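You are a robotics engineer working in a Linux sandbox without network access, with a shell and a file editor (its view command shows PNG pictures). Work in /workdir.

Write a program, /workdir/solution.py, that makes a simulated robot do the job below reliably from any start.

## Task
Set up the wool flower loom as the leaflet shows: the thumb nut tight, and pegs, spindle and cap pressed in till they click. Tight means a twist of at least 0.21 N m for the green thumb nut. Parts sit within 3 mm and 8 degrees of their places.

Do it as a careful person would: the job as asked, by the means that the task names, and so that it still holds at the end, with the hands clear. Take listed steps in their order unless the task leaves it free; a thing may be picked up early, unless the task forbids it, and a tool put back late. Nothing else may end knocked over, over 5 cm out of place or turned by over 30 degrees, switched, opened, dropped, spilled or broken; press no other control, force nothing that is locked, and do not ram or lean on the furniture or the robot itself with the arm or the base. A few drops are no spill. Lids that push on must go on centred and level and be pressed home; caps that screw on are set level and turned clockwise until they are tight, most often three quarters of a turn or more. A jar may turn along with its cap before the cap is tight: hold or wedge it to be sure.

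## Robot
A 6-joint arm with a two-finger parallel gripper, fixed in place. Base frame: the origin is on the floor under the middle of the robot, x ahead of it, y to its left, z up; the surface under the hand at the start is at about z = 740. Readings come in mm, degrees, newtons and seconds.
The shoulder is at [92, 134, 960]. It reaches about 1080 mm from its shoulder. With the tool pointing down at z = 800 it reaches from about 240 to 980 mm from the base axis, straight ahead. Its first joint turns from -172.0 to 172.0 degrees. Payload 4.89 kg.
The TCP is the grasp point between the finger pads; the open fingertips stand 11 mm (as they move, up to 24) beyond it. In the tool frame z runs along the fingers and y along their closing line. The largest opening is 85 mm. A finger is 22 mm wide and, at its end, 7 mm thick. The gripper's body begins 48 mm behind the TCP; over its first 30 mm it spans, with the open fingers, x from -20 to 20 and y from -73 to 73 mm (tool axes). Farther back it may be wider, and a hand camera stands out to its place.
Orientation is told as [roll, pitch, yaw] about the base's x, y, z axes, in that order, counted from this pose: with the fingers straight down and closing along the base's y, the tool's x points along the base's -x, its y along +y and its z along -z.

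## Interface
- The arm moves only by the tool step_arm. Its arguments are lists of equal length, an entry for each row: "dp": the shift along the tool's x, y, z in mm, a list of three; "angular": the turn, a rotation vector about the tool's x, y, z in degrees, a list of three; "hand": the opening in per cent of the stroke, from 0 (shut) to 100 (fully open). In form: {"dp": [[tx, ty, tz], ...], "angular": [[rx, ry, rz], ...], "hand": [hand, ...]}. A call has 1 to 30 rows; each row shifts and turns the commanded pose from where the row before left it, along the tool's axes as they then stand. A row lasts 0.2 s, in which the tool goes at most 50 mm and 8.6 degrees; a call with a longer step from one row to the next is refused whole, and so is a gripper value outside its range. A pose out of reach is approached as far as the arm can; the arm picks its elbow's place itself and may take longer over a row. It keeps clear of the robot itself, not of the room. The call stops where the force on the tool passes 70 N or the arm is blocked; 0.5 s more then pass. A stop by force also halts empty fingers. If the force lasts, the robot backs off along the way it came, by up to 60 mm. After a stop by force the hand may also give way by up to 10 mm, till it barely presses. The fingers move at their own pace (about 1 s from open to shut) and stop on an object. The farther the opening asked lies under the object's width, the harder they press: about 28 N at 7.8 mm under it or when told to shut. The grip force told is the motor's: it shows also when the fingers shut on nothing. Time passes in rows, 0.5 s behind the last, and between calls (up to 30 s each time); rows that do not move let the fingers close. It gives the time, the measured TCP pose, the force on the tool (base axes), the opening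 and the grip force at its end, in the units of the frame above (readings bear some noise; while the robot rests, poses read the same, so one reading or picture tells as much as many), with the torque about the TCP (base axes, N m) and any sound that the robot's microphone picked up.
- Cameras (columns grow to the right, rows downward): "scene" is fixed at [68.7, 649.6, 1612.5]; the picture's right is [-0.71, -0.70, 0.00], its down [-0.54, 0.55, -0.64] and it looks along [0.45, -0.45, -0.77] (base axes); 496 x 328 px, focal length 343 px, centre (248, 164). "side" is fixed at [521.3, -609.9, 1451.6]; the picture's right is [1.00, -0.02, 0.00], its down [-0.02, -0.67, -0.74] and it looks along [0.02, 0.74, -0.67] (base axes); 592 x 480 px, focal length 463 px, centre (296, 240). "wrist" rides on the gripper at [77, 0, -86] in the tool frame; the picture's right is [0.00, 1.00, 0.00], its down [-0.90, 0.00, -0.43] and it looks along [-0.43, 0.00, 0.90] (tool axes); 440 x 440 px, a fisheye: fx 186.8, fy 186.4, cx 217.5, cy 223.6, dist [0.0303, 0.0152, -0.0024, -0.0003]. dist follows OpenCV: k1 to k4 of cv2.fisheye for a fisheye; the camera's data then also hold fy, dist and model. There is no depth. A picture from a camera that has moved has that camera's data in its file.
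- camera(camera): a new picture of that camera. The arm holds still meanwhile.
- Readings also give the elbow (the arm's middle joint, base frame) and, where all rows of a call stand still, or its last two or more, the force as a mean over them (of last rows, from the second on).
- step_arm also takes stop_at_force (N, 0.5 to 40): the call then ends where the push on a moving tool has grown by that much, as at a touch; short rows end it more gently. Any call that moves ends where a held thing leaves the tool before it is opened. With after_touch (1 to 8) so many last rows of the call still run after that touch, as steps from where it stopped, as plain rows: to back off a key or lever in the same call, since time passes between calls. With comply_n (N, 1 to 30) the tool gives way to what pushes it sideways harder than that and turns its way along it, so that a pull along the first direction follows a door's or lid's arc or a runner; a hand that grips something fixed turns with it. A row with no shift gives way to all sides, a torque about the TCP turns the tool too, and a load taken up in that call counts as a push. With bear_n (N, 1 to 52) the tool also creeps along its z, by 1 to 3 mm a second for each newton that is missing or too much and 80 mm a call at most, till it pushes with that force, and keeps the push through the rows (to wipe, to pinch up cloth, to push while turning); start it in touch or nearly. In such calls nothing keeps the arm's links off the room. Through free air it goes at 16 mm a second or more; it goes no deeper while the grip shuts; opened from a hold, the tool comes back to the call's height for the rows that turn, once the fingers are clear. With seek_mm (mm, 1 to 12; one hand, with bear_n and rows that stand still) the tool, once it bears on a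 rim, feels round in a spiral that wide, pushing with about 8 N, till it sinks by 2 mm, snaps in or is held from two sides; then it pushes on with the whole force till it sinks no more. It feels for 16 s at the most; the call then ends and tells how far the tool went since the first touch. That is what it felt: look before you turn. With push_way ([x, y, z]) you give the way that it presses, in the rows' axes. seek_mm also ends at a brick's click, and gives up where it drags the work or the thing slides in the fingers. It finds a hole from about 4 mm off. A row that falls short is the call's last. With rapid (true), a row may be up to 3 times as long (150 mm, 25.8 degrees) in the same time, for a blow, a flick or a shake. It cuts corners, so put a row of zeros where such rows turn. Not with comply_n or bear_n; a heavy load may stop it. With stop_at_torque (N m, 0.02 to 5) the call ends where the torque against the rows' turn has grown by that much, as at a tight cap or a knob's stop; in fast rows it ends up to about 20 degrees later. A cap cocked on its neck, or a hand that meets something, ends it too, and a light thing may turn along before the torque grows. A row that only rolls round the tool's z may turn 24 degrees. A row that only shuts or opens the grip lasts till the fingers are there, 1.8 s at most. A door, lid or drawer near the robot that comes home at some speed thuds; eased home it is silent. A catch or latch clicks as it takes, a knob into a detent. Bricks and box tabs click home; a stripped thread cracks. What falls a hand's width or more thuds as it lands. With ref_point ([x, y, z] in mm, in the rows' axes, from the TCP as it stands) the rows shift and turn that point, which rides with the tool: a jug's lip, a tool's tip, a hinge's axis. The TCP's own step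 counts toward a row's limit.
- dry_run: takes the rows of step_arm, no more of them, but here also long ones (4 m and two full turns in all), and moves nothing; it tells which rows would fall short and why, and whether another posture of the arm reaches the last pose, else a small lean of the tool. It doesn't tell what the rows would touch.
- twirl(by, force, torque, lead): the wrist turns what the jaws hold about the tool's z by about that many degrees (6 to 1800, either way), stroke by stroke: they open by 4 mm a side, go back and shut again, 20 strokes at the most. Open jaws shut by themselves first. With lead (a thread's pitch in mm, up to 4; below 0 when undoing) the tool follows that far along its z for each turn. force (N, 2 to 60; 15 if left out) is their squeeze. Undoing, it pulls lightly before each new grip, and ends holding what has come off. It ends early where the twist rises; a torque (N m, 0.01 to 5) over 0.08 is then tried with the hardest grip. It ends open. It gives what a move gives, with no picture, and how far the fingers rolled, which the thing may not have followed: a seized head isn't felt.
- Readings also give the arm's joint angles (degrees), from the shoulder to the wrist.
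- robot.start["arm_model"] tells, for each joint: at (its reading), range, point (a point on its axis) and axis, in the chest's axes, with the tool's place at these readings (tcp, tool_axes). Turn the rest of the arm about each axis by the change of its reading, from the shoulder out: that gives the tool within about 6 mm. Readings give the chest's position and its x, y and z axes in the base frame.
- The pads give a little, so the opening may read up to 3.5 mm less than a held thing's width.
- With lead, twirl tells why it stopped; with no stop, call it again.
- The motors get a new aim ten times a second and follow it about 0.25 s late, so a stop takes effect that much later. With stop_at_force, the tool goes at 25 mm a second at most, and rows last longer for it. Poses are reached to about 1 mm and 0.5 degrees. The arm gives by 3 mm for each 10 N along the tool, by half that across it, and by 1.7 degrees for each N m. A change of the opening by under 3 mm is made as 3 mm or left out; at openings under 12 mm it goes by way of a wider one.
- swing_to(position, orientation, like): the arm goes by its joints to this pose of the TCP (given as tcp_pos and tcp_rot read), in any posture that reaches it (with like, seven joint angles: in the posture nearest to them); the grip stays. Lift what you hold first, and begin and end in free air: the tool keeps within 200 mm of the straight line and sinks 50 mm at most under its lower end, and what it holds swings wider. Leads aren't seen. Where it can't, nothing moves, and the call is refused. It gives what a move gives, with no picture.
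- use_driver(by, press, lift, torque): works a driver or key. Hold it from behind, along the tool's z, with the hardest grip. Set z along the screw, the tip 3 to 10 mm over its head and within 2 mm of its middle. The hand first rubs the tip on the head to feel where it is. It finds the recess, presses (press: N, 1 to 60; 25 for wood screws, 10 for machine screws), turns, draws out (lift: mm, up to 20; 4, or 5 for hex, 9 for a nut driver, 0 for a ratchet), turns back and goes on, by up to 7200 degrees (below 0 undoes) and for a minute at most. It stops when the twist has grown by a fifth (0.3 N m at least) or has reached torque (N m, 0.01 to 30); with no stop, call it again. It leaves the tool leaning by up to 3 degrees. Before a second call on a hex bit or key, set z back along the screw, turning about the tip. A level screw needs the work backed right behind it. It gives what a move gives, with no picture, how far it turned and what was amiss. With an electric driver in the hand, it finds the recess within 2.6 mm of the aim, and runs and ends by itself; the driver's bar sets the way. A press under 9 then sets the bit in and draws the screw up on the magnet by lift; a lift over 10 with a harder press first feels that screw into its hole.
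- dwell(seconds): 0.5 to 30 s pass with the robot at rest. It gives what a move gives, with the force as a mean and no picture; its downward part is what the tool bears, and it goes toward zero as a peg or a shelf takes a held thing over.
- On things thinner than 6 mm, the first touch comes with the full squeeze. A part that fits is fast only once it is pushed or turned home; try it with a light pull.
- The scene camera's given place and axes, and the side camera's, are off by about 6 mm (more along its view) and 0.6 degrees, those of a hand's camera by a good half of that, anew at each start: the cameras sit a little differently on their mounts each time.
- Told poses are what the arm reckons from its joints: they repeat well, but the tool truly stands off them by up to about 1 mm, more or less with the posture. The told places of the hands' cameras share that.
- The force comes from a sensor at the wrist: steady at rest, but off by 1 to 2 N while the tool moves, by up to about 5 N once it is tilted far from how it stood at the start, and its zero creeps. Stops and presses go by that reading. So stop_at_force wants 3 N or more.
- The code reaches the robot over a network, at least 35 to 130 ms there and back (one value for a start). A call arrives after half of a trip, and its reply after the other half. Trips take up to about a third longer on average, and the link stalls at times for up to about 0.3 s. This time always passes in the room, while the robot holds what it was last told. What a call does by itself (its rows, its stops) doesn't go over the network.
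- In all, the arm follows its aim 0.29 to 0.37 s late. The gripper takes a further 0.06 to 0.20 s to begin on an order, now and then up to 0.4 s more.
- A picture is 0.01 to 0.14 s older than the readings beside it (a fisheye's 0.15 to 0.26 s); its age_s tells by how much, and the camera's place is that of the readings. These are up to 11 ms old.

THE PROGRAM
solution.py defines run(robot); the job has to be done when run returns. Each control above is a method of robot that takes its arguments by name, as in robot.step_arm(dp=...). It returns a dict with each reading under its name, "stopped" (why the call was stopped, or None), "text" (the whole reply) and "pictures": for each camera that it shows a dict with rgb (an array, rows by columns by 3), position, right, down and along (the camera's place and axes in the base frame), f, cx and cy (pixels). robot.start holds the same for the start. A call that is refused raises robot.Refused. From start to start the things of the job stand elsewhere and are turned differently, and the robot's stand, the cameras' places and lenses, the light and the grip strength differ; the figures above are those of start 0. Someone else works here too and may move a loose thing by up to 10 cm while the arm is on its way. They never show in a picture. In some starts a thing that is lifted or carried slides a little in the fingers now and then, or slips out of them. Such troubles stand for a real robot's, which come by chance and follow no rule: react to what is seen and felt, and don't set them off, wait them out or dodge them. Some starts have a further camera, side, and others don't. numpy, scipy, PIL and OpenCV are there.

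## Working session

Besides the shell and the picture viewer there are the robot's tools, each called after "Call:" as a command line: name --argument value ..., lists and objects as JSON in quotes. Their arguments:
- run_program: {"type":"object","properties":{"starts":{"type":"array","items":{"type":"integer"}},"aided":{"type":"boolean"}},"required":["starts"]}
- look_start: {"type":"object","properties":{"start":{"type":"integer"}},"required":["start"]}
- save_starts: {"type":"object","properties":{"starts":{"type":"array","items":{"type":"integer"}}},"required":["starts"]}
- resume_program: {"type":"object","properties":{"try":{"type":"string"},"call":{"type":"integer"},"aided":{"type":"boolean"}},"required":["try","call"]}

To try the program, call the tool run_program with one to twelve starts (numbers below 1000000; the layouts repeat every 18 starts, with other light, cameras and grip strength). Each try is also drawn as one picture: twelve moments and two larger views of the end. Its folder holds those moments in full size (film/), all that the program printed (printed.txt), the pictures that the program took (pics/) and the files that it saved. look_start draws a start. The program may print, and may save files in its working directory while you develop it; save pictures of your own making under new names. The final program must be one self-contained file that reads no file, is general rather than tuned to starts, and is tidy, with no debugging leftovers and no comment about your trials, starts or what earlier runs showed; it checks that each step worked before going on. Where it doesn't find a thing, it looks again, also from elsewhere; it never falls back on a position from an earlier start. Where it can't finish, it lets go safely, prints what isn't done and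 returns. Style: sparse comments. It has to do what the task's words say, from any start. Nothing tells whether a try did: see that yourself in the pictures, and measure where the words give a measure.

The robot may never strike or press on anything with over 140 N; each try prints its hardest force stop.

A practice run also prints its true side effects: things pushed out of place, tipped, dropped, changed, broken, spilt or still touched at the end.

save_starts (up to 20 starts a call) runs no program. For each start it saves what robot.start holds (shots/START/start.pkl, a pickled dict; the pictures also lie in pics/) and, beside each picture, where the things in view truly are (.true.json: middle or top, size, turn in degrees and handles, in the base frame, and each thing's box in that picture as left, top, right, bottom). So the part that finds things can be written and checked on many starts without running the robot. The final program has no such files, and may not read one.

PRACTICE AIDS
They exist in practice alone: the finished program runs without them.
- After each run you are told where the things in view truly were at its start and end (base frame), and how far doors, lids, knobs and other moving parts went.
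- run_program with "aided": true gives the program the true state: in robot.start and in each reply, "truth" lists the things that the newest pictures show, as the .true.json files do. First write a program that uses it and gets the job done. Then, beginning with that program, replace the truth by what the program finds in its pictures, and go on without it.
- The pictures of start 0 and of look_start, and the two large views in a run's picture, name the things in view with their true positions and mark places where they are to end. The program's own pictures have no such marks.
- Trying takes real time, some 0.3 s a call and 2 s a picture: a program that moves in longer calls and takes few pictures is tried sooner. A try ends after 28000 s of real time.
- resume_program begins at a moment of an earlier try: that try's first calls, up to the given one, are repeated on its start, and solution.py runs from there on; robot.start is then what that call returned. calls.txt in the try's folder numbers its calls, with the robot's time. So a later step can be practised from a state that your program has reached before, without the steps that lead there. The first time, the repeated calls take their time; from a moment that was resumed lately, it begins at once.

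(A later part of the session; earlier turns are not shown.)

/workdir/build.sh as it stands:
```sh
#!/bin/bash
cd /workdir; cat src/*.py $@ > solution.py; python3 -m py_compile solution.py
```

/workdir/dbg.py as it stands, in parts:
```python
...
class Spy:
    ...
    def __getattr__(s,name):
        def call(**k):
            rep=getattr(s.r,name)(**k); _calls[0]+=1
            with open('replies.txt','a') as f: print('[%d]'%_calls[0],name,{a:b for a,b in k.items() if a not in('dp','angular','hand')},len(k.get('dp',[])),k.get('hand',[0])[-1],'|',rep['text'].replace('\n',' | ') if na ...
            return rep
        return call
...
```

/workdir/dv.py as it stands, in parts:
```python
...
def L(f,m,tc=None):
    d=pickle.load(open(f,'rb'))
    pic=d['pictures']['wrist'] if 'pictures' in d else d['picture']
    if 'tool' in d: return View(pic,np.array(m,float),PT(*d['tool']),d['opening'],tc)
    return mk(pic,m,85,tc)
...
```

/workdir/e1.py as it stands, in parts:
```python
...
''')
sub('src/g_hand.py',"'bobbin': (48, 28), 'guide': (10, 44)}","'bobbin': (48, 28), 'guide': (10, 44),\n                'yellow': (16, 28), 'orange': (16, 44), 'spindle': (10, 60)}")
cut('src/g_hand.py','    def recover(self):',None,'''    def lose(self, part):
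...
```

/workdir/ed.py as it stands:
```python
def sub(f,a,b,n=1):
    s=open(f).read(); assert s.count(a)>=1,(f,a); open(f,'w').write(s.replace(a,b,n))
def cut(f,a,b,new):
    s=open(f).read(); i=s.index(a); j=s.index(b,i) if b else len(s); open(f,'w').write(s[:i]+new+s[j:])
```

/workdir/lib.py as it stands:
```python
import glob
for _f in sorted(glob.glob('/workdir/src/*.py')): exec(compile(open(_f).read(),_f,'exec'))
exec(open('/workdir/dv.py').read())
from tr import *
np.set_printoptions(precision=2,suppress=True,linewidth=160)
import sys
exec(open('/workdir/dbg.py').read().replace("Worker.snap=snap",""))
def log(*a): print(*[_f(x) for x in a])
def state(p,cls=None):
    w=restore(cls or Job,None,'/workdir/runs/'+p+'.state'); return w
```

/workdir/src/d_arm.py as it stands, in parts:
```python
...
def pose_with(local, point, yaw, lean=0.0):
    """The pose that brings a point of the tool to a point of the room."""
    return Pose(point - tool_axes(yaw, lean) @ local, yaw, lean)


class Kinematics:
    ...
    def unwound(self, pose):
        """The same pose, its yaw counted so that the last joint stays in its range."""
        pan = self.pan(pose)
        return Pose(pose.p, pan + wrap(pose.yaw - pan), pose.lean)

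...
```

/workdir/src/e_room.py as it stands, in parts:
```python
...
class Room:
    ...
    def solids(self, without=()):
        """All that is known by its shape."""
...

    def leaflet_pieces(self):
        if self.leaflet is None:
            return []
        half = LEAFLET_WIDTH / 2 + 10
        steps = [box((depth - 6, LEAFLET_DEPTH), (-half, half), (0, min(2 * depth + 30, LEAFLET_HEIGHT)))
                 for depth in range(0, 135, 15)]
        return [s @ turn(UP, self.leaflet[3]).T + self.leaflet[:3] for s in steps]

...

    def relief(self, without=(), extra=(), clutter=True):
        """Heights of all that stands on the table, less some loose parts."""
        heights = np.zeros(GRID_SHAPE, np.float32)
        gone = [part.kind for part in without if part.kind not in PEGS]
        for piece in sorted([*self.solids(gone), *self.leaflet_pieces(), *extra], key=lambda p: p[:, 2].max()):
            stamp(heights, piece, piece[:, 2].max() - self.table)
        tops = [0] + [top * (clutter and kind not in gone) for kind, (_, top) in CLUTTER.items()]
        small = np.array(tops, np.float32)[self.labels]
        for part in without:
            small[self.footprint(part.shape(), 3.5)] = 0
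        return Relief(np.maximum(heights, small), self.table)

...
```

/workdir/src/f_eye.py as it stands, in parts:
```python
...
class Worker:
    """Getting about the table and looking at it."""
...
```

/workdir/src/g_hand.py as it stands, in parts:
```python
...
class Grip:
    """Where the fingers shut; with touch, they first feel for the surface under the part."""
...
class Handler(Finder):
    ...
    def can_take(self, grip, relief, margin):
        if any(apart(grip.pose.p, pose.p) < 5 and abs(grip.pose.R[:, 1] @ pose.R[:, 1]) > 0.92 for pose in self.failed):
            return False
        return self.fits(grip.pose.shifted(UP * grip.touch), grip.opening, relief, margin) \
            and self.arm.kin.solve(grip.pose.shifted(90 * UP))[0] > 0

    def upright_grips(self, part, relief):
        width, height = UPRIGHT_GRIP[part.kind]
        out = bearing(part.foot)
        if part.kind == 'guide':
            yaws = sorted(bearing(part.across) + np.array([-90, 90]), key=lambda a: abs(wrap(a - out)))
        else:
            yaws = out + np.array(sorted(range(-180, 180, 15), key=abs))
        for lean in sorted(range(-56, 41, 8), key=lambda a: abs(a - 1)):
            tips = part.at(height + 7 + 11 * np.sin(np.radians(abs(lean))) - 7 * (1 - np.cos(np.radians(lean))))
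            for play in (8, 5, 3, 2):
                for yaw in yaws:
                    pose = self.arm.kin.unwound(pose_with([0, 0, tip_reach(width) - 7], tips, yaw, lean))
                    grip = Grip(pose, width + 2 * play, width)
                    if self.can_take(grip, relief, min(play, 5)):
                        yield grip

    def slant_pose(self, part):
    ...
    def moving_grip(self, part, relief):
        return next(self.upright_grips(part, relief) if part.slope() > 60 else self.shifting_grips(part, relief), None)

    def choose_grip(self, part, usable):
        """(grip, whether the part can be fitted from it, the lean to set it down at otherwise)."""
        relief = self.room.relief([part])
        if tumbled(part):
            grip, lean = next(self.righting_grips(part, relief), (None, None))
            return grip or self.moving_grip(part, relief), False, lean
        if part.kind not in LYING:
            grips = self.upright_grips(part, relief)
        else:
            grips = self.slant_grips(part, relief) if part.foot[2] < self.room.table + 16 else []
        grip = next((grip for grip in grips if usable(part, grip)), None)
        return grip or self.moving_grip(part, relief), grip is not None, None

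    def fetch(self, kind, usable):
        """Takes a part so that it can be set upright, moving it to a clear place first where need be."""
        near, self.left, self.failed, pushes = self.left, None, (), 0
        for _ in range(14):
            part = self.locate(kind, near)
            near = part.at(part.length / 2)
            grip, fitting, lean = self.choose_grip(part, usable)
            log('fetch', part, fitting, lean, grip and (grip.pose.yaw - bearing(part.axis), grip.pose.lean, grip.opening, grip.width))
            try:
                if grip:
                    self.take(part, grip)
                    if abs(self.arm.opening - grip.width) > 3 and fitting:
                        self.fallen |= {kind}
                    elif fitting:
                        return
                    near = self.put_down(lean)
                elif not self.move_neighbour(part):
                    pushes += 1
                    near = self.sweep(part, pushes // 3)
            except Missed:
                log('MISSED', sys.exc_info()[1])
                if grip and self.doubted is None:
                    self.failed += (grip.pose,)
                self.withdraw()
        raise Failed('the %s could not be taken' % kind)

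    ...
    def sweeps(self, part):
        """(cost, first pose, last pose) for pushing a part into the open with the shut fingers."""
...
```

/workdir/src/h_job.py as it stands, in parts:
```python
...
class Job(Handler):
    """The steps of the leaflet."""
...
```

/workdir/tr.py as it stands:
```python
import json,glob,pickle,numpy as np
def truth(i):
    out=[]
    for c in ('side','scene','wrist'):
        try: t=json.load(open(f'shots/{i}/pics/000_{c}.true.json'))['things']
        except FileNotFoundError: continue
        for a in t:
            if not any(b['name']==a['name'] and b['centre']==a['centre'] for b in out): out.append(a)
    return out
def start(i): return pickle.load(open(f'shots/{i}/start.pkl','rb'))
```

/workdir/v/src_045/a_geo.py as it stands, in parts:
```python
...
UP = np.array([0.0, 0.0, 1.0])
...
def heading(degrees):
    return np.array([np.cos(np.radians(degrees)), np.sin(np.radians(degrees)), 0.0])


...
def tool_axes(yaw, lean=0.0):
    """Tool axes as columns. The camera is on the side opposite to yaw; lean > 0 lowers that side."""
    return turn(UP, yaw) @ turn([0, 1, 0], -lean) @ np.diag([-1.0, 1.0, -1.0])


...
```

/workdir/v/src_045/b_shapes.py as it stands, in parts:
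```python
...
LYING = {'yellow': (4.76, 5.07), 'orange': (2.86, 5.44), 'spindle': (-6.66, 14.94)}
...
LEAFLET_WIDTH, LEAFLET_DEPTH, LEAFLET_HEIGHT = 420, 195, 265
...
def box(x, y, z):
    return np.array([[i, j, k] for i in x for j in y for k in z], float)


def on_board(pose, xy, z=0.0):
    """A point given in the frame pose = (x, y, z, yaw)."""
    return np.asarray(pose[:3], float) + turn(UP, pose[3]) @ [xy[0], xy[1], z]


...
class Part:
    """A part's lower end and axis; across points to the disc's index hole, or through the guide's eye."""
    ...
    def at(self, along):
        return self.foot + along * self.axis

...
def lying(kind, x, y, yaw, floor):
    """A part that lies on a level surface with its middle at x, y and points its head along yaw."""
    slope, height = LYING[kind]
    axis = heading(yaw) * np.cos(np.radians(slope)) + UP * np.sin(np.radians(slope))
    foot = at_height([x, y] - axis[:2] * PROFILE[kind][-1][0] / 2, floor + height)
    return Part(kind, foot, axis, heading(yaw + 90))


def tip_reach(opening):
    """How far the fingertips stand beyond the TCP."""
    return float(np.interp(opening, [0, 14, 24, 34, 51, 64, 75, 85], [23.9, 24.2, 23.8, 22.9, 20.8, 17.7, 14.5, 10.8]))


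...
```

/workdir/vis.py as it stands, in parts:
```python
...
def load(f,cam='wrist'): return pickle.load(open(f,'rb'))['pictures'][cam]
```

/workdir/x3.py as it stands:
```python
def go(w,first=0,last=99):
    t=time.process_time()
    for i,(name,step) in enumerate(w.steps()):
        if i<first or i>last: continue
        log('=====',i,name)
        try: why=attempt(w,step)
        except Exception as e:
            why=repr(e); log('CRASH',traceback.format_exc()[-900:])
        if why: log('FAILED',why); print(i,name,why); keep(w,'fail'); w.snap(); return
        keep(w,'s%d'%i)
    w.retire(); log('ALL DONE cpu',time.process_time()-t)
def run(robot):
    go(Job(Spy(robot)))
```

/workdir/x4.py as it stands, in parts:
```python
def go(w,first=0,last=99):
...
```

```bash
cd /workdir && cat > e2.py <<'EOF'
from ed import *
sub('src/e_room.py','half = LEAFLET_WIDTH / 2 + 10','half = LEAFLET_WIDTH / 2 + 6')
sub('src/g_hand.py','''        for lean in sorted(range(-56, 41, 8), key=lambda a: abs(a - 1)):
            tips = part.at(height + 7 + 11 * np.sin(np.radians(abs(lean))) - 7 * (1 - np.cos(np.radians(lean))))
            for play in (8, 5, 3, 2):
                for yaw in yaws:
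                    pose = self.arm.kin.unwound(pose_with([0, 0, tip_reach(width) - 7], tips, yaw, lean))
                    grip = Grip(pose, width + 2 * play, width)
                    if self.can_take(grip, relief, min(play, 5)):
                        yield grip
''','''        for x, lean in product((0, 6, -6), sorted(range(-56, 41, 8), key=lambda a: abs(a - 1))):
            local, vertical = np.array([x, 0, tip_reach(width) - 7]), tool_axes(0, lean)[2]
            lowest = min(([edge, 0, tip_reach(width)] - local) @ vertical for edge in (-11, 11))
            for play, yaw in product((8, 5, 3, 2), yaws):
                pose = self.arm.kin.unwound(pose_with(local, part.at(height - lowest), yaw, lean))
                grip = Grip(pose, width + 2 * play, width)
                if self.can_take(grip, relief, min(play, 5)):
                    yield grip
''')
EOF
python3 e2.py; cat > t11.py <<'EOF'
from lib import *
import time
for lean in (-56,-24,0,40):
    for x in (0,6,-6):
        local, vertical = np.array([x, 0, tip_reach(26) - 7]), tool_axes(0, lean)[2]
        lowest = min(([edge, 0, tip_reach(26)] - local) @ vertical for edge in (-11, 11))
        print(lean,x,round(-lowest,2), round(7 + 11 * np.sin(np.radians(abs(lean))) - 7 * (1 - np.cos(np.radians(lean))),2))
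w=state('048_start161/fail'); room=w.room
part=Part('cap',[873.9,24.8,room.table]); rel=room.relief([part])
t=time.time()
gs=list(w.upright_grips(part,rel)); print(len(gs),time.time()-t,[(round(g.pose.yaw),g.pose.lean,g.opening) for g in gs[:8]])
EOF
python3 t11.py
```

```text
-56 0 13.03 13.03
-56 6 18.01 13.03
-56 -6 8.06 13.03
-24 0 10.87 10.87
-24 6 13.31 10.87
-24 -6 8.43 10.87
0 0 7.0 7.0
0 6 7.0 7.0
0 -6 7.0 7.0
40 0 12.43 12.43
40 6 8.58 12.43
40 -6 16.29 12.43
106 0.8555879592895508 [(-88, -16.0, 32), (-88, -16.0, 30), (92, 24.0, 32), (92, 24.0, 30), (-88, -24.0, 32), (-88, -24.0, 30), (92, 32.0, 32), (92, 32.0, 30)]
```

```bash
cd /workdir && nproc; cat > t11.py <<'EOF'
from lib import *
import time
from multiprocessing import Pool
def job(a):
    run,s,kind=a
    w=state(run+'/'+s); room=w.room; L=room.leaflet; w.failed=()
    room.labels[:]=0
    out=''
    r={'cap':13,'nut':14.6,'orange':7.5,'yellow':7.5,'spindle':10,'capside':13,'bobbin':24}[kind]
    spots=[(-3.7-r,y,90) for y in range(-200,201,50)]+[(d,sg*(210+r),0) for sg in (-1,1) for d in (10,60,120)]
    for d,y,a in spots:
        p=on_board(L,(d,y))
        if kind in LYING: part=lying(kind,p[0],p[1],L[3]+a,room.table)
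        elif kind=='capside': part=Part('cap',p+13*UP-8*heading(L[3]+a),heading(L[3]+a))
        else: part=Part(kind,p)
        g,f,l=w.choose_grip(part,lambda *a:True)
        out+='F' if f else 'g' if g else 's' if any(True for _ in w.sweeps(part)) else '.'
    return run,kind,out[:9],out[9:]
if __name__=='__main__':
    jobs=[(run,s,k) for run in ('045_start143','045_start135','045_start136','045_start144','045_start146') for s,k in (('s1','nut'),('s6','orange'),('s10','spindle'),('s12','cap'),('s12','capside'))]
    for r in Pool(4).imap(job,jobs): print(*r,flush=True)
EOF
time python3 t11.py
```

```text
2
045_start143 nut FFFFFFFFF ......
045_start143 orange ......... ......
045_start143 spindle ......... ......
045_start143 cap FF..FFFFF ......
045_start143 capside s........ ......
045_start135 nut FFFFFFFFF ......
045_start135 orange ......... ......
045_start135 spindle ......... ......
045_start135 cap F.FFF.FFF ......
045_start135 capside ......... ......
045_start136 nut FFFFFFFFF ......
045_start136 orange ......... ......
045_start136 spindle ......... ......
045_start136 cap FFFFFFFFF ......
045_start136 capside ......... ......
045_start144 nut FFFFFFFFF ......
045_start144 orange ......... ......
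045_start144 spindle ......... ......
045_start144 cap FFF.FFFF. ......
045_start144 capside ......... ......
045_start146 nut FFFFFFFF. ......
045_start146 orange ......... ......
045_start146 spindle ......... ......
045_start146 cap FFFF..... ......
045_start146 capside ......... ......
real	3m34.605s
user	6m49.278s
sys	0m1.715s
```

```bash
cd /workdir && cat > e2.py <<'EOF'
from ed import *
sub('src/e_room.py','''    def leaflet_pieces(self):
        if self.leaflet is None:
            return []
        half = LEAFLET_WIDTH / 2 + 6
        steps = [box((depth - 6, LEAFLET_DEPTH),''','''    def leaflet_pieces(self, cut=0):
        """The leaflet with a margin round it, less cut."""
        if self.leaflet is None:
            return []
        half = LEAFLET_WIDTH / 2 + 6 - cut / 2
        steps = [box((depth - 6 + cut, LEAFLET_DEPTH),''')
sub('src/e_room.py','def relief(self, without=(), extra=(), clutter=True):','def relief(self, without=(), extra=(), clutter=True, cut=0):')
sub('src/e_room.py','*self.solids(gone), *self.leaflet_pieces(), *extra]','*self.solids(gone), *self.leaflet_pieces(cut), *extra]')
EOF
python3 e2.py; cat > t11.py <<'EOF'
from lib import *
import time
from multiprocessing import Pool
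def job(a):
    run,s,kind=a
    w=state(run+'/'+s); room=w.room; L=room.leaflet; w.failed=()
    room.labels[:]=0
    out=''
    r={'cap':12,'nut':14.6,'orange':5,'yellow':5,'spindle':7,'capside':8,'bobbin':24}[kind]
    spots=[(-3.7-r,y,90) for y in range(-200,201,100)]
    for d,y,a in spots:
        p=on_board(L,(d,y))
        if kind in LYING: part=lying(kind,p[0],p[1],L[3]+a,room.table)
        elif kind=='capside': part=Part('cap',p+13*UP-8*heading(L[3]+a),heading(L[3]+a))
        else: part=Part(kind,p)
        for cut in (0,4,8,12,16,20,None):
            if cut is None: out+='   .   '; break
            g=w.moving_grip(part,room.relief([part],cut=cut))
            if g: out+=' %2d/%2d '%(cut,g.width); break
    return run,kind,out
if __name__=='__main__':
    jobs=[(run,s,k) for run in ('045_start143','045_start135','045_start146') for s,k in (('s6','orange'),('s10','spindle'),('s12','cap'),('s12','capside'))]
    for r in Pool(2).imap(job,jobs): print(*r,flush=True)
EOF
time python3 t11.py
```

```text
045_start143 orange  12/57  12/57  12/57  12/57    .   
045_start143 spindle   4/ 6   8/ 6   8/ 6   8/ 6    .   
045_start143 cap   4/26   4/26   4/26   4/26   0/26 
045_start143 capside   8/20   8/20   8/20   8/20    .   
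045_start135 orange  12/57  12/57  12/57  12/57    .   
045_start135 spindle   4/ 6   8/ 6   8/ 6   8/ 6    .   
045_start135 cap   4/26   0/26   4/26   4/26   0/26 
045_start135 capside   8/20   8/20   8/20   8/20    .   
045_start146 orange  12/57  12/57    .      .      .   
045_start146 spindle   4/ 6   8/ 6   8/ 6    .      .   
045_start146 cap   4/26   0/26   4/26   4/26  12/26 
045_start146 capside  12/20  12/20    .      .      .   
real	0m38.561s
user	1m15.493s
sys	0m0.344s
```

```bash
cd /workdir && cat > e2.py <<'EOF'
from ed import *
sub('src/g_hand.py','''    def choose_grip(self, part, usable):
''','''    def tight_grip(self, part):
        """A grip on a part that lies by the leaflet, for which some of the margin round that is given up."""
        leaflet = self.room.leaflet
        if leaflet is None or (part.foot - leaflet[:3]) @ heading(leaflet[3]) < -70:
            return None
        return next(filter(None, (self.moving_grip(part, self.room.relief([part], cut=cut)) for cut in (4, 8, 12, 16))), None)

    def choose_grip(self, part, usable):
''')
sub('src/g_hand.py','''            grip, fitting, lean = self.choose_grip(part, usable)
''','''            grip, fitting, lean = self.choose_grip(part, usable)
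            grip = grip or self.tight_grip(part)
''')
EOF
python3 e2.py; cat > x6.py <<'EOF'
import random
class Dropper(Spy):
    at=None
    def step_arm(s,**k):
        at,s.at=s.at,None
        if at is None: return Spy.__getattr__(s,'step_arm')(**k)
        n=min(len(k['dp']),int(at[0]*(len(k['dp'])-2))+3)
        k=dict(dp=k['dp'][:n],angular=k['angular'][:n],hand=([0]*n+[min(100,(at[1]+16)/0.85)]*3)[-n:])
        rep=dict(Spy.__getattr__(s,'step_arm')(**k)); rep['stopped']='FORCED DROP at %s'%np.round(rep['tcp_pos']).tolist()
        return rep
_travel=Worker.travel; _drops={}
def travel(self,goal,*a,**k):
    if self.held is not None and sys._getframe(1).f_code.co_name=='bring':
        key=len(self.room.fitted)
        if _drops.get(key,0)<1 and _rng.random()<P[self.held.kind]:
            _drops[key]=_drops.get(key,0)+1
            self.robot.at=(_rng.random(),self.arm.opening)
    return _travel(self,goal,*a,**k)
Worker.travel=travel
P=dict(disc=0.5,nut=0.6,yellow=0.3,orange=0.3,spindle=0.7,bobbin=0.7,cap=0.8,guide=0.8)
def run(robot):
    global _rng
    _rng=random.Random(int(np.asarray(robot.start['pictures']['wrist']['rgb'],np.int64).sum()))
    go(Job(Dropper(robot)))
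EOF
./build.sh dbg.py x6.py
```

```text
(no output)
```

Call:
run_program --starts '[200,201,202,203,204,205,206,207,208]'

```text
start 200: the program crashed; ended at 0 s after 0 calls; force stops 0; side effects: none; picture: runs/049_start200/film.png
truly, at the start (base frame, mm): white petal disc middle [641.0, 531.0, 755.0], turned -150.0 degrees; orange wool bobbin middle [821.0, 504.0, 770.0], turned -94.0 degrees; blue yarn guide middle [737.0, -10.0, 782.0], turned -90.0 degrees; green thumb nut middle [528.0, 399.0, 748.0], turned 163.0 degrees; orange loom peg middle [879.0, -22.0, 747.0], turned -47.0 degrees; orange loom peg middle [575.0, 270.0, 747.0], turned -153.0 degrees; orange loom peg middle [624.0, 134.0, 747.0], turned -125.0 degrees; orange loom peg middle [581.0, -98.0, 747.0], turned -127.0 degrees; yellow loom peg middle [774.0, 30.0, 747.0], turned -17.0 degrees; yellow loom peg middle [581.0, 181.0, 747.0], turned -152.0 degrees; yellow loom peg middle [559.0, 121.0, 747.0], turned -151.0 degrees; yellow loom peg middle [783.0, 69.0, 747.0], turned 99.0 degrees; wooden spindle middle [845.0, -56.0, 750.0], turned -45.0 degrees; red spindle cap middle [809.0, -135.0, 750.0], turned 42.0 degrees
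truly, at the end (base frame, mm): white petal disc middle [641.0, 531.0, 755.0], turned -150.0 degrees; orange wool bobbin middle [821.0, 504.0, 770.0], turned -94.0 degrees; blue yarn guide middle [737.0, -10.0, 782.0], turned -90.0 degrees; green thumb nut middle [528.0, 399.0, 748.0], turned 163.0 degrees; orange loom peg middle [879.0, -22.0, 747.0], turned -47.0 degrees; orange loom peg middle [575.0, 270.0, 747.0], turned -153.0 degrees; orange loom peg middle [624.0, 134.0, 747.0], turned -125.0 degrees; orange loom peg middle [581.0, -98.0, 747.0], turned -127.0 degrees; yellow loom peg middle [774.0, 30.0, 747.0], turned -17.0 degrees; yellow loom peg middle [581.0, 181.0, 747.0], turned -152.0 degrees; yellow loom peg middle [559.0, 121.0, 747.0], turned -151.0 degrees; yellow loom peg middle [783.0, 69.0, 747.0], turned 99.0 degrees; wooden spindle middle [845.0, -56.0, 750.0], turned -45.0 degrees; red spindle cap middle [809.0, -135.0, 750.0], turned 42.0 degrees
Traceback (most recent call last):
  File "solution.py", line 2062, in run
    go(Job(Dropper(robot)))
    ^^
NameError: name 'go' is not defined

start 201: the program crashed; ended at 0 s after 0 calls; force stops 0; side effects: none; picture: runs/049_start201/film.png
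truly, at the start (base frame, mm): white petal disc middle [680.0, 561.0, 755.0], turned -173.0 degrees; orange wool bobbin middle [655.0, 738.0, 770.0], turned -140.0 degrees; blue yarn guide middle [637.0, -10.0, 782.0], turned -90.0 degrees; green thumb nut middle [456.0, 657.0, 748.0], turned -123.0 degrees; orange loom peg middle [621.0, -178.0, 747.0], turned 122.0 degrees; orange loom peg middle [465.0, 358.0, 747.0], turned -147.0 degrees; orange loom peg middle [662.0, -60.0, 747.0], turned -54.0 degrees; orange loom peg middle [714.0, -2.0, 747.0], turned 40.0 degrees; yellow loom peg middle [460.0, 154.0, 747.0], turned 105.0 degrees; yellow loom peg middle [482.0, 8.0, 747.0], turned 43.0 degrees; yellow loom peg middle [698.0, 294.0, 747.0], turned -17.0 degrees; yellow loom peg middle [700.0, -81.0, 747.0], turned 57.0 degrees; wooden spindle middle [469.0, 272.0, 750.0], turned 89.0 degrees; red spindle cap middle [418.0, -65.0, 750.0], turned 95.0 degrees; peg block middle [595.0, 32.0, 750.0], turned -90.0 degrees
truly, at the end (base frame, mm): white petal disc middle [680.0, 561.0, 755.0], turned -173.0 degrees; orange wool bobbin middle [655.0, 738.0, 770.0], turned -140.0 degrees; blue yarn guide middle [637.0, -10.0, 782.0], turned -90.0 degrees; green thumb nut middle [456.0, 657.0, 748.0], turned -123.0 degrees; orange loom peg middle [621.0, -178.0, 747.0], turned 122.0 degrees; orange loom peg middle [465.0, 358.0, 747.0], turned -147.0 degrees; orange loom peg middle [662.0, -60.0, 747.0], turned -54.0 degrees; orange loom peg middle [714.0, -2.0, 747.0], turned 40.0 degrees; yellow loom peg middle [460.0, 154.0, 747.0], turned 105.0 degrees; yellow loom peg middle [482.0, 8.0, 747.0], turned 43.0 degrees; yellow loom peg middle [698.0,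 294.0, 747.0], turned -17.0 degrees; yellow loom peg middle [700.0, -81.0, 747.0], turned 57.0 degrees; wooden spindle middle [469.0, 272.0, 750.0], turned 89.0 degrees; red spindle cap middle [418.0, -65.0, 750.0], turned 95.0 degrees; peg block middle [595.0, 32.0, 750.0], turned -90.0 degrees
Traceback (most recent call last):
  File "solution.py", line 2062, in run
    go(Job(Dropper(robot)))
    ^^
NameError: name 'go' is not defined

start 202: the program crashed; ended at 0 s after 0 calls; force stops 0; side effects: none; picture: runs/049_start202/film.png
truly, at the start (base frame, mm): white petal disc middle [614.0, 579.0, 755.0], turned 3.0 degrees; orange wool bobbin middle [840.0, 542.0, 770.0], turned -59.0 degrees; blue yarn guide middle [737.0, -10.0, 782.0], turned -90.0 degrees; green thumb nut middle [845.0, 459.0, 748.0], turned -49.0 degrees; orange loom peg middle [641.0, 143.0, 747.0], turned 180.0 degrees; orange loom peg middle [580.0, 132.0, 747.0], turned -148.0 degrees; orange loom peg middle [620.0, -111.0, 747.0], turned 139.0 degrees; orange loom peg middle [801.0, 223.0, 747.0], turned 9.0 degrees; yellow loom peg middle [784.0, -97.0, 747.0], turned 140.0 degrees; yellow loom peg middle [585.0, 46.0, 747.0], turned 179.0 degrees; yellow loom peg middle [581.0, 327.0, 747.0], turned 69.0 degrees; yellow loom peg middle [810.0, 57.0, 747.0], turned -103.0 degrees; wooden spindle middle [557.0, 222.0, 750.0], turned -101.0 degrees; red spindle cap middle [701.0, -226.0, 750.0], turned -38.0 degrees; peg block middle [695.0, 32.0, 750.0], turned -90.0 degrees
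truly, at the end (base frame, mm): white petal disc middle [614.0, 579.0, 755.0], turned 3.0 degrees; orange wool bobbin middle [840.0, 542.0, 770.0], turned -59.0 degrees; blue yarn guide middle [737.0, -10.0, 782.0], turned -90.0 degrees; green thumb nut middle [845.0, 459.0, 748.0], turned -49.0 degrees; orange loom peg middle [641.0, 143.0, 747.0], turned 180.0 degrees; orange loom peg middle [580.0, 132.0, 747.0], turned -148.0 degrees; orange loom peg middle [620.0, -111.0, 747.0], turned 139.0 degrees; orange loom peg middle [801.0, 223.0, 747.0], turned 9.0 degrees; yellow loom peg middle [784.0, -97.0, 747.0], turned 140.0 degrees; yellow loom peg middle [585.0, 46.0, 747.0], turned 179.0 degrees; yellow loom peg middle [581.0, 327.0, 747.0], turned 69.0 degrees; yellow loom peg middle [810.0, 57.0, 747.0], turned -103.0 degrees; wooden spindle middle [557.0, 222.0, 750.0], turned -101.0 degrees; red spindle cap middle [701.0, -226.0, 750.0], turned -38.0 degrees; peg block middle [695.0, 32.0, 750.0], turned -90.0 degrees
Traceback (most recent call last):
  File "solution.py", line 2062, in run
    go(Job(Dropper(robot)))
    ^^
NameError: name 'go' is not defined

start 203: the program crashed; ended at 0 s after 0 calls; force stops 0; side effects: none; picture: runs/049_start203/film.png
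truly, at the start (base frame, mm): white petal disc middle [802.0, 575.0, 755.0], turned 59.0 degrees; orange wool bobbin middle [506.0, 691.0, 770.0], turned 73.0 degrees; blue yarn guide middle [687.0, -60.0, 782.0], turned -90.0 degrees; green thumb nut middle [489.0, 415.0, 748.0], turned 140.0 degrees; orange loom peg middle [749.0, 276.0, 747.0], turned 92.0 degrees; orange loom peg middle [567.0, -114.0, 747.0], turned -16.0 degrees; orange loom peg middle [773.0, 138.0, 747.0], turned 112.0 degrees; orange loom peg middle [697.0, -117.0, 747.0], turned -72.0 degrees; yellow loom peg middle [716.0, 9.0, 747.0], turned -167.0 degrees; yellow loom peg middle [558.0, -71.0, 747.0], turned 153.0 degrees; yellow loom peg middle [582.0, -238.0, 747.0], turned 172.0 degrees; yellow loom peg middle [770.0, 15.0, 747.0], turned -51.0 degrees; wooden spindle middle [538.0, 134.0, 750.0], turned 118.0 degrees; red spindle cap middle [684.0, -166.0, 750.0], turned -167.0 degrees; peg block middle [645.0, -18.0, 750.0], turned -90.0 degrees
truly, at the end (base frame, mm): white petal disc middle [802.0, 575.0, 755.0], turned 59.0 degrees; orange wool bobbin middle [506.0, 691.0, 770.0], turned 73.0 degrees; blue yarn guide middle [687.0, -60.0, 782.0], turned -90.0 degrees; green thumb nut middle [489.0, 415.0, 748.0], turned 140.0 degrees; orange loom peg middle [749.0, 276.0, 747.0], turned 92.0 degrees; orange loom peg middle [567.0, -114.0, 747.0], turned -16.0 degrees; orange loom peg middle [773.0, 138.0, 747.0], turned 112.0 degrees; orange loom peg middle [697.0, -117.0, 747.0], turned -72.0 degrees; yellow loom peg middle [716.0, 9.0, 747.0], turned -167.0 degrees; yellow loom peg middle [558.0, -71.0, 747.0], turned 153.0 degrees; yellow loom peg middle [582.0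, -238.0, 747.0], turned 172.0 degrees; yellow loom peg middle [770.0, 15.0, 747.0], turned -51.0 degrees; wooden spindle middle [538.0, 134.0, 750.0], turned 118.0 degrees; red spindle cap middle [684.0, -166.0, 750.0], turned -167.0 degrees; peg block middle [645.0, -18.0, 750.0], turned -90.0 degrees
Traceback (most recent call last):
  File "solution.py", line 2062, in run
    go(Job(Dropper(robot)))
    ^^
NameError: name 'go' is not defined

start 204: the program crashed; ended at 0 s after 0 calls; force stops 0; side effects: none; picture: runs/049_start204/film.png
truly, at the start (base frame, mm): white petal disc middle [578.0, 511.0, 755.0], turned 147.0 degrees; orange wool bobbin middle [841.0, 582.0, 770.0], turned -45.0 degrees; blue yarn guide middle [687.0, -60.0, 782.0], turned -90.0 degrees; green thumb nut middle [866.0, 653.0, 748.0], turned 150.0 degrees; orange loom peg middle [780.0, 279.0, 747.0], turned -130.0 degrees; orange loom peg middle [719.0, -26.0, 747.0], turned -102.0 degrees; orange loom peg middle [633.0, -223.0, 747.0], turned -135.0 degrees; orange loom peg middle [647.0, -124.0, 747.0], turned 55.0 degrees; yellow loom peg middle [567.0, 188.0, 747.0], turned 14.0 degrees; yellow loom peg middle [558.0, 135.0, 747.0], turned -137.0 degrees; yellow loom peg middle [742.0, -136.0, 747.0], turned -33.0 degrees; yellow loom peg middle [543.0, -11.0, 747.0], turned -98.0 degrees; wooden spindle middle [801.0, 111.0, 750.0], turned -96.0 degrees; red spindle cap middle [770.0, -62.0, 750.0], turned -72.0 degrees; peg block middle [645.0, -18.0, 750.0], turned -90.0 degrees
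truly, at the end (base frame, mm): white petal disc middle [578.0, 511.0, 755.0], turned 147.0 degrees; orange wool bobbin middle [841.0, 582.0, 770.0], turned -45.0 degrees; blue yarn guide middle [687.0, -60.0, 782.0], turned -90.0 degrees; green thumb nut middle [866.0, 653.0, 748.0], turned 150.0 degrees; orange loom peg middle [780.0, 279.0, 747.0], turned -130.0 degrees; orange loom peg middle [719.0, -26.0, 747.0], turned -102.0 degrees; orange loom peg middle [633.0, -223.0, 747.0], turned -135.0 degrees; orange loom peg middle [647.0, -124.0, 747.0], turned 55.0 degrees; yellow loom peg middle [567.0, 188.0, 747.0], turned 14.0 degrees; yellow loom peg middle [558.0, 135.0, 747.0], turned -137.0 degrees; yellow loom peg middle [742.0, -136.0, 747.0], turned -33.0 degrees; yellow loom peg middle [543.0, -11.0, 747.0], turned -98.0 degrees; wooden spindle middle [801.0, 111.0, 750.0], turned -96.0 degrees; red spindle cap middle [770.0, -62.0, 750.0], turned -72.0 degrees; peg block middle [645.0, -18.0, 750.0], turned -90.0 degrees
Traceback (most recent call last):
  File "solution.py", line 2062, in run
    go(Job(Dropper(robot)))
    ^^
NameError: name 'go' is not defined

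start 205: the program crashed; ended at 0 s after 0 calls; force stops 0; side effects: none; picture: runs/049_start205/film.png
truly, at the start (base frame, mm): white petal disc middle [705.0, 631.0, 755.0], turned 157.0 degrees; orange wool bobbin middle [465.0, 809.0, 770.0], turned 31.0 degrees; blue yarn guide middle [586.0, 1.0, 782.0], turned -121.0 degrees; green thumb nut middle [397.0, 614.0, 748.0], turned -165.0 degrees; orange loom peg middle [544.0, 291.0, 747.0], turned 85.0 degrees; orange loom peg middle [533.0, 378.0, 747.0], turned 89.0 degrees; orange loom peg middle [798.0, 123.0, 747.0], turned 122.0 degrees; orange loom peg middle [788.0, 16.0, 747.0], turned -84.0 degrees; yellow loom peg middle [759.0, -9.0, 747.0], turned 57.0 degrees; yellow loom peg middle [698.0, 193.0, 747.0], turned 61.0 degrees; yellow loom peg middle [546.0, 352.0, 747.0], turned 168.0 degrees; yellow loom peg middle [558.0, -118.0, 747.0], turned -116.0 degrees; wooden spindle middle [774.0, 427.0, 750.0], turned -108.0 degrees; red spindle cap middle [825.0, -122.0, 750.0], turned 120.0 degrees; peg block middle [571.0, 59.0, 750.0], turned -121.0 degrees
truly, at the end (base frame, mm): white petal disc middle [705.0, 631.0, 755.0], turned 157.0 degrees; orange wool bobbin middle [465.0, 809.0, 770.0], turned 31.0 degrees; blue yarn guide middle [586.0, 1.0, 782.0], turned -121.0 degrees; green thumb nut middle [397.0, 614.0, 748.0], turned -165.0 degrees; orange loom peg middle [544.0, 291.0, 747.0], turned 85.0 degrees; orange loom peg middle [533.0, 378.0, 747.0], turned 89.0 degrees; orange loom peg middle [798.0, 123.0, 747.0], turned 122.0 degrees; orange loom peg middle [788.0, 16.0, 747.0], turned -84.0 degrees; yellow loom peg middle [759.0, -9.0, 747.0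], turned 57.0 degrees; yellow loom peg middle [698.0, 193.0, 747.0], turned 61.0 degrees; yellow loom peg middle [546.0, 352.0, 747.0], turned 168.0 degrees; yellow loom peg middle [558.0, -118.0, 747.0], turned -116.0 degrees; wooden spindle middle [774.0, 427.0, 750.0], turned -108.0 degrees; red spindle cap middle [825.0, -122.0, 750.0], turned 120.0 degrees; peg block middle [571.0, 59.0, 750.0], turned -121.0 degrees
Traceback (most recent call last):
  File "solution.py", line 2062, in run
    go(Job(Dropper(robot)))
    ^^
NameError: name 'go' is not defined

start 206: the program crashed; ended at 0 s after 0 calls; force stops 0; side effects: none; picture: runs/049_start206/film.png
truly, at the start (base frame, mm): white petal disc middle [470.0, 353.0, 755.0], turned 64.0 degrees; orange wool bobbin middle [654.0, 373.0, 770.0], turned 58.0 degrees; blue yarn guide middle [712.0, -131.0, 782.0], turned -86.0 degrees; green thumb nut middle [739.0, 435.0, 748.0], turned 142.0 degrees; orange loom peg middle [785.0, -98.0, 747.0], turned -14.0 degrees; orange loom peg middle [540.0, -33.0, 747.0], turned -42.0 degrees; orange loom peg middle [536.0, -241.0, 747.0], turned 139.0 degrees; orange loom peg middle [756.0, 153.0, 747.0], turned 153.0 degrees; yellow loom peg middle [582.0, -226.0, 747.0], turned -67.0 degrees; yellow loom peg middle [525.0, -140.0, 747.0], turned -54.0 degrees; yellow loom peg middle [533.0, 167.0, 747.0], turned -168.0 degrees; yellow loom peg middle [805.0, -29.0, 747.0], turned -1.0 degrees; wooden spindle middle [784.0, 67.0, 750.0], turned -87.0 degrees; red spindle cap middle [672.0, -330.0, 750.0], turned -105.0 degrees
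truly, at the end (base frame, mm): white petal disc middle [470.0, 353.0, 755.0], turned 64.0 degrees; orange wool bobbin middle [654.0, 373.0, 770.0], turned 58.0 degrees; blue yarn guide middle [712.0, -131.0, 782.0], turned -86.0 degrees; green thumb nut middle [739.0, 435.0, 748.0], turned 142.0 degrees; orange loom peg middle [785.0, -98.0, 747.0], turned -14.0 degrees; orange loom peg middle [540.0, -33.0, 747.0], turned -42.0 degrees; orange loom peg middle [536.0, -241.0, 747.0], turned 139.0 degrees; orange loom peg middle [756.0, 153.0, 747.0], turned 153.0 degrees; yellow loom peg middle [582.0, -226.0, 747.0], turned -67.0 degrees; yellow loom peg middle [525.0, -140.0, 747.0], turned -54.0 degrees; yellow loom peg middle [533.0, 167.0, 747.0], turned -168.0 degrees; yellow loom peg middle [805.0, -29.0, 747.0], turned -1.0 degrees; wooden spindle middle [784.0, 67.0, 750.0], turned -87.0 degrees; red spindle cap middle [672.0, -330.0, 750.0], turned -105.0 degrees
Traceback (most recent call last):
  File "solution.py", line 2062, in run
    go(Job(Dropper(robot)))
    ^^
NameError: name 'go' is not defined

start 207: the program crashed; ended at 0 s after 0 calls; force stops 0; side effects: none; picture: runs/049_start207/film.png
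truly, at the start (base frame, mm): white petal disc middle [481.0, 584.0, 755.0], turned 146.0 degrees; orange wool bobbin middle [682.0, 696.0, 770.0], turned -145.0 degrees; blue yarn guide middle [637.0, -10.0, 782.0], turned -90.0 degrees; green thumb nut middle [590.0, 781.0, 748.0], turned -165.0 degrees; orange loom peg middle [599.0, -122.0, 747.0], turned -150.0 degrees; orange loom peg middle [466.0, 224.0, 747.0], turned 66.0 degrees; orange loom peg middle [483.0, 100.0, 747.0], turned -21.0 degrees; orange loom peg middle [514.0, 169.0, 747.0], turned 4.0 degrees; yellow loom peg middle [721.0, 8.0, 747.0], turned -100.0 degrees; yellow loom peg middle [696.0, -69.0, 747.0], turned -28.0 degrees; yellow loom peg middle [679.0, 40.0, 747.0], turned -10.0 degrees; yellow loom peg middle [675.0, -126.0, 747.0], turned -140.0 degrees; wooden spindle middle [461.0, -54.0, 750.0], turned -78.0 degrees; red spindle cap middle [515.0, -129.0, 750.0], turned -167.0 degrees
truly, at the end (base frame, mm): white petal disc middle [481.0, 584.0, 755.0], turned 146.0 degrees; orange wool bobbin middle [682.0, 696.0, 770.0], turned -145.0 degrees; blue yarn guide middle [637.0, -10.0, 782.0], turned -90.0 degrees; green thumb nut middle [590.0, 781.0, 748.0], turned -165.0 degrees; orange loom peg middle [599.0, -122.0, 747.0], turned -150.0 degrees; orange loom peg middle [466.0, 224.0, 747.0], turned 66.0 degrees; orange loom peg middle [483.0, 100.0, 747.0], turned -21.0 degrees; orange loom peg middle [514.0, 169.0, 747.0], turned 4.0 degrees; yellow loom peg middle [721.0, 8.0, 747.0], turned -100.0 degrees; yellow loom peg middle [696.0, -69.0, 747.0], turned -28.0 degrees; yellow loom peg middle [679.0, 40.0, 747.0], turned -10.0 degrees; yellow loom peg middle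 [675.0, -126.0, 747.0], turned -140.0 degrees; wooden spindle middle [461.0, -54.0, 750.0], turned -78.0 degrees; red spindle cap middle [515.0, -129.0, 750.0], turned -167.0 degrees
Traceback (most recent call last):
  File "solution.py", line 2062, in run
    go(Job(Dropper(robot)))
    ^^
NameError: name 'go' is not defined

start 208: the program crashed; ended at 0 s after 0 calls; force stops 0; side effects: none; picture: runs/049_start208/film.png
truly, at the start (base frame, mm): white petal disc middle [869.0, 472.0, 755.0], turned 160.0 degrees; orange wool bobbin middle [677.0, 468.0, 770.0], turned -134.0 degrees; blue yarn guide middle [779.0, -74.0, 782.0], turned -88.0 degrees; green thumb nut middle [787.0, 735.0, 748.0], turned 137.0 degrees; orange loom peg middle [661.0, -159.0, 747.0], turned -25.0 degrees; orange loom peg middle [608.0, 197.0, 747.0], turned -154.0 degrees; orange loom peg middle [729.0, 62.0, 747.0], turned -100.0 degrees; orange loom peg middle [825.0, 40.0, 747.0], turned 33.0 degrees; yellow loom peg middle [660.0, 4.0, 747.0], turned 144.0 degrees; yellow loom peg middle [642.0, 255.0, 747.0], turned 89.0 degrees; yellow loom peg middle [788.0, -197.0, 747.0], turned -166.0 degrees; yellow loom peg middle [857.0, -53.0, 747.0], turned 99.0 degrees; wooden spindle middle [566.0, 97.0, 750.0], turned -81.0 degrees; red spindle cap middle [750.0, -174.0, 750.0], turned 1.0 degrees
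truly, at the end (base frame, mm): white petal disc middle [869.0, 472.0, 755.0], turned 160.0 degrees; orange wool bobbin middle [677.0, 468.0, 770.0], turned -134.0 degrees; blue yarn guide middle [779.0, -74.0, 782.0], turned -88.0 degrees; green thumb nut middle [787.0, 735.0, 748.0], turned 137.0 degrees; orange loom peg middle [661.0, -159.0, 747.0], turned -25.0 degrees; orange loom peg middle [608.0, 197.0, 747.0], turned -154.0 degrees; orange loom peg middle [729.0, 62.0, 747.0], turned -100.0 degrees; orange loom peg middle [825.0, 40.0, 747.0], turned 33.0 degrees; yellow loom peg middle [660.0, 4.0, 747.0], turned 144.0 degrees; yellow loom peg middle [642.0, 255.0, 747.0], turned 89.0 degrees; yellow loom peg middle [788.0, -197.0, 747.0], turned -166.0 degrees; yellow loom peg middle [857.0, -53.0, 747.0], turned 99.0 degrees; wooden spindle middle [566.0, 97.0, 750.0], turned -81.0 degrees; red spindle cap middle [750.0, -174.0, 750.0], turned 1.0 degrees
Traceback (most recent call last):
  File "solution.py", line 2062, in run
    go(Job(Dropper(robot)))
    ^^
NameError: name 'go' is not defined
```

```bash
cd /workdir && ./build.sh dbg.py x3.py x6.py && python3 - <<'EOF'
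import runpy,pickle,glob,numpy as np
g=runpy.run_path('solution.py'); print('go' in g, 'Dropper' in g)
s=pickle.load(open(glob.glob('shots/*/start.pkl')[0],'rb')); print(int(np.asarray(s['pictures']['wrist']['rgb'],np.int64).sum()))
EOF
```

```text
True True
40323070
```

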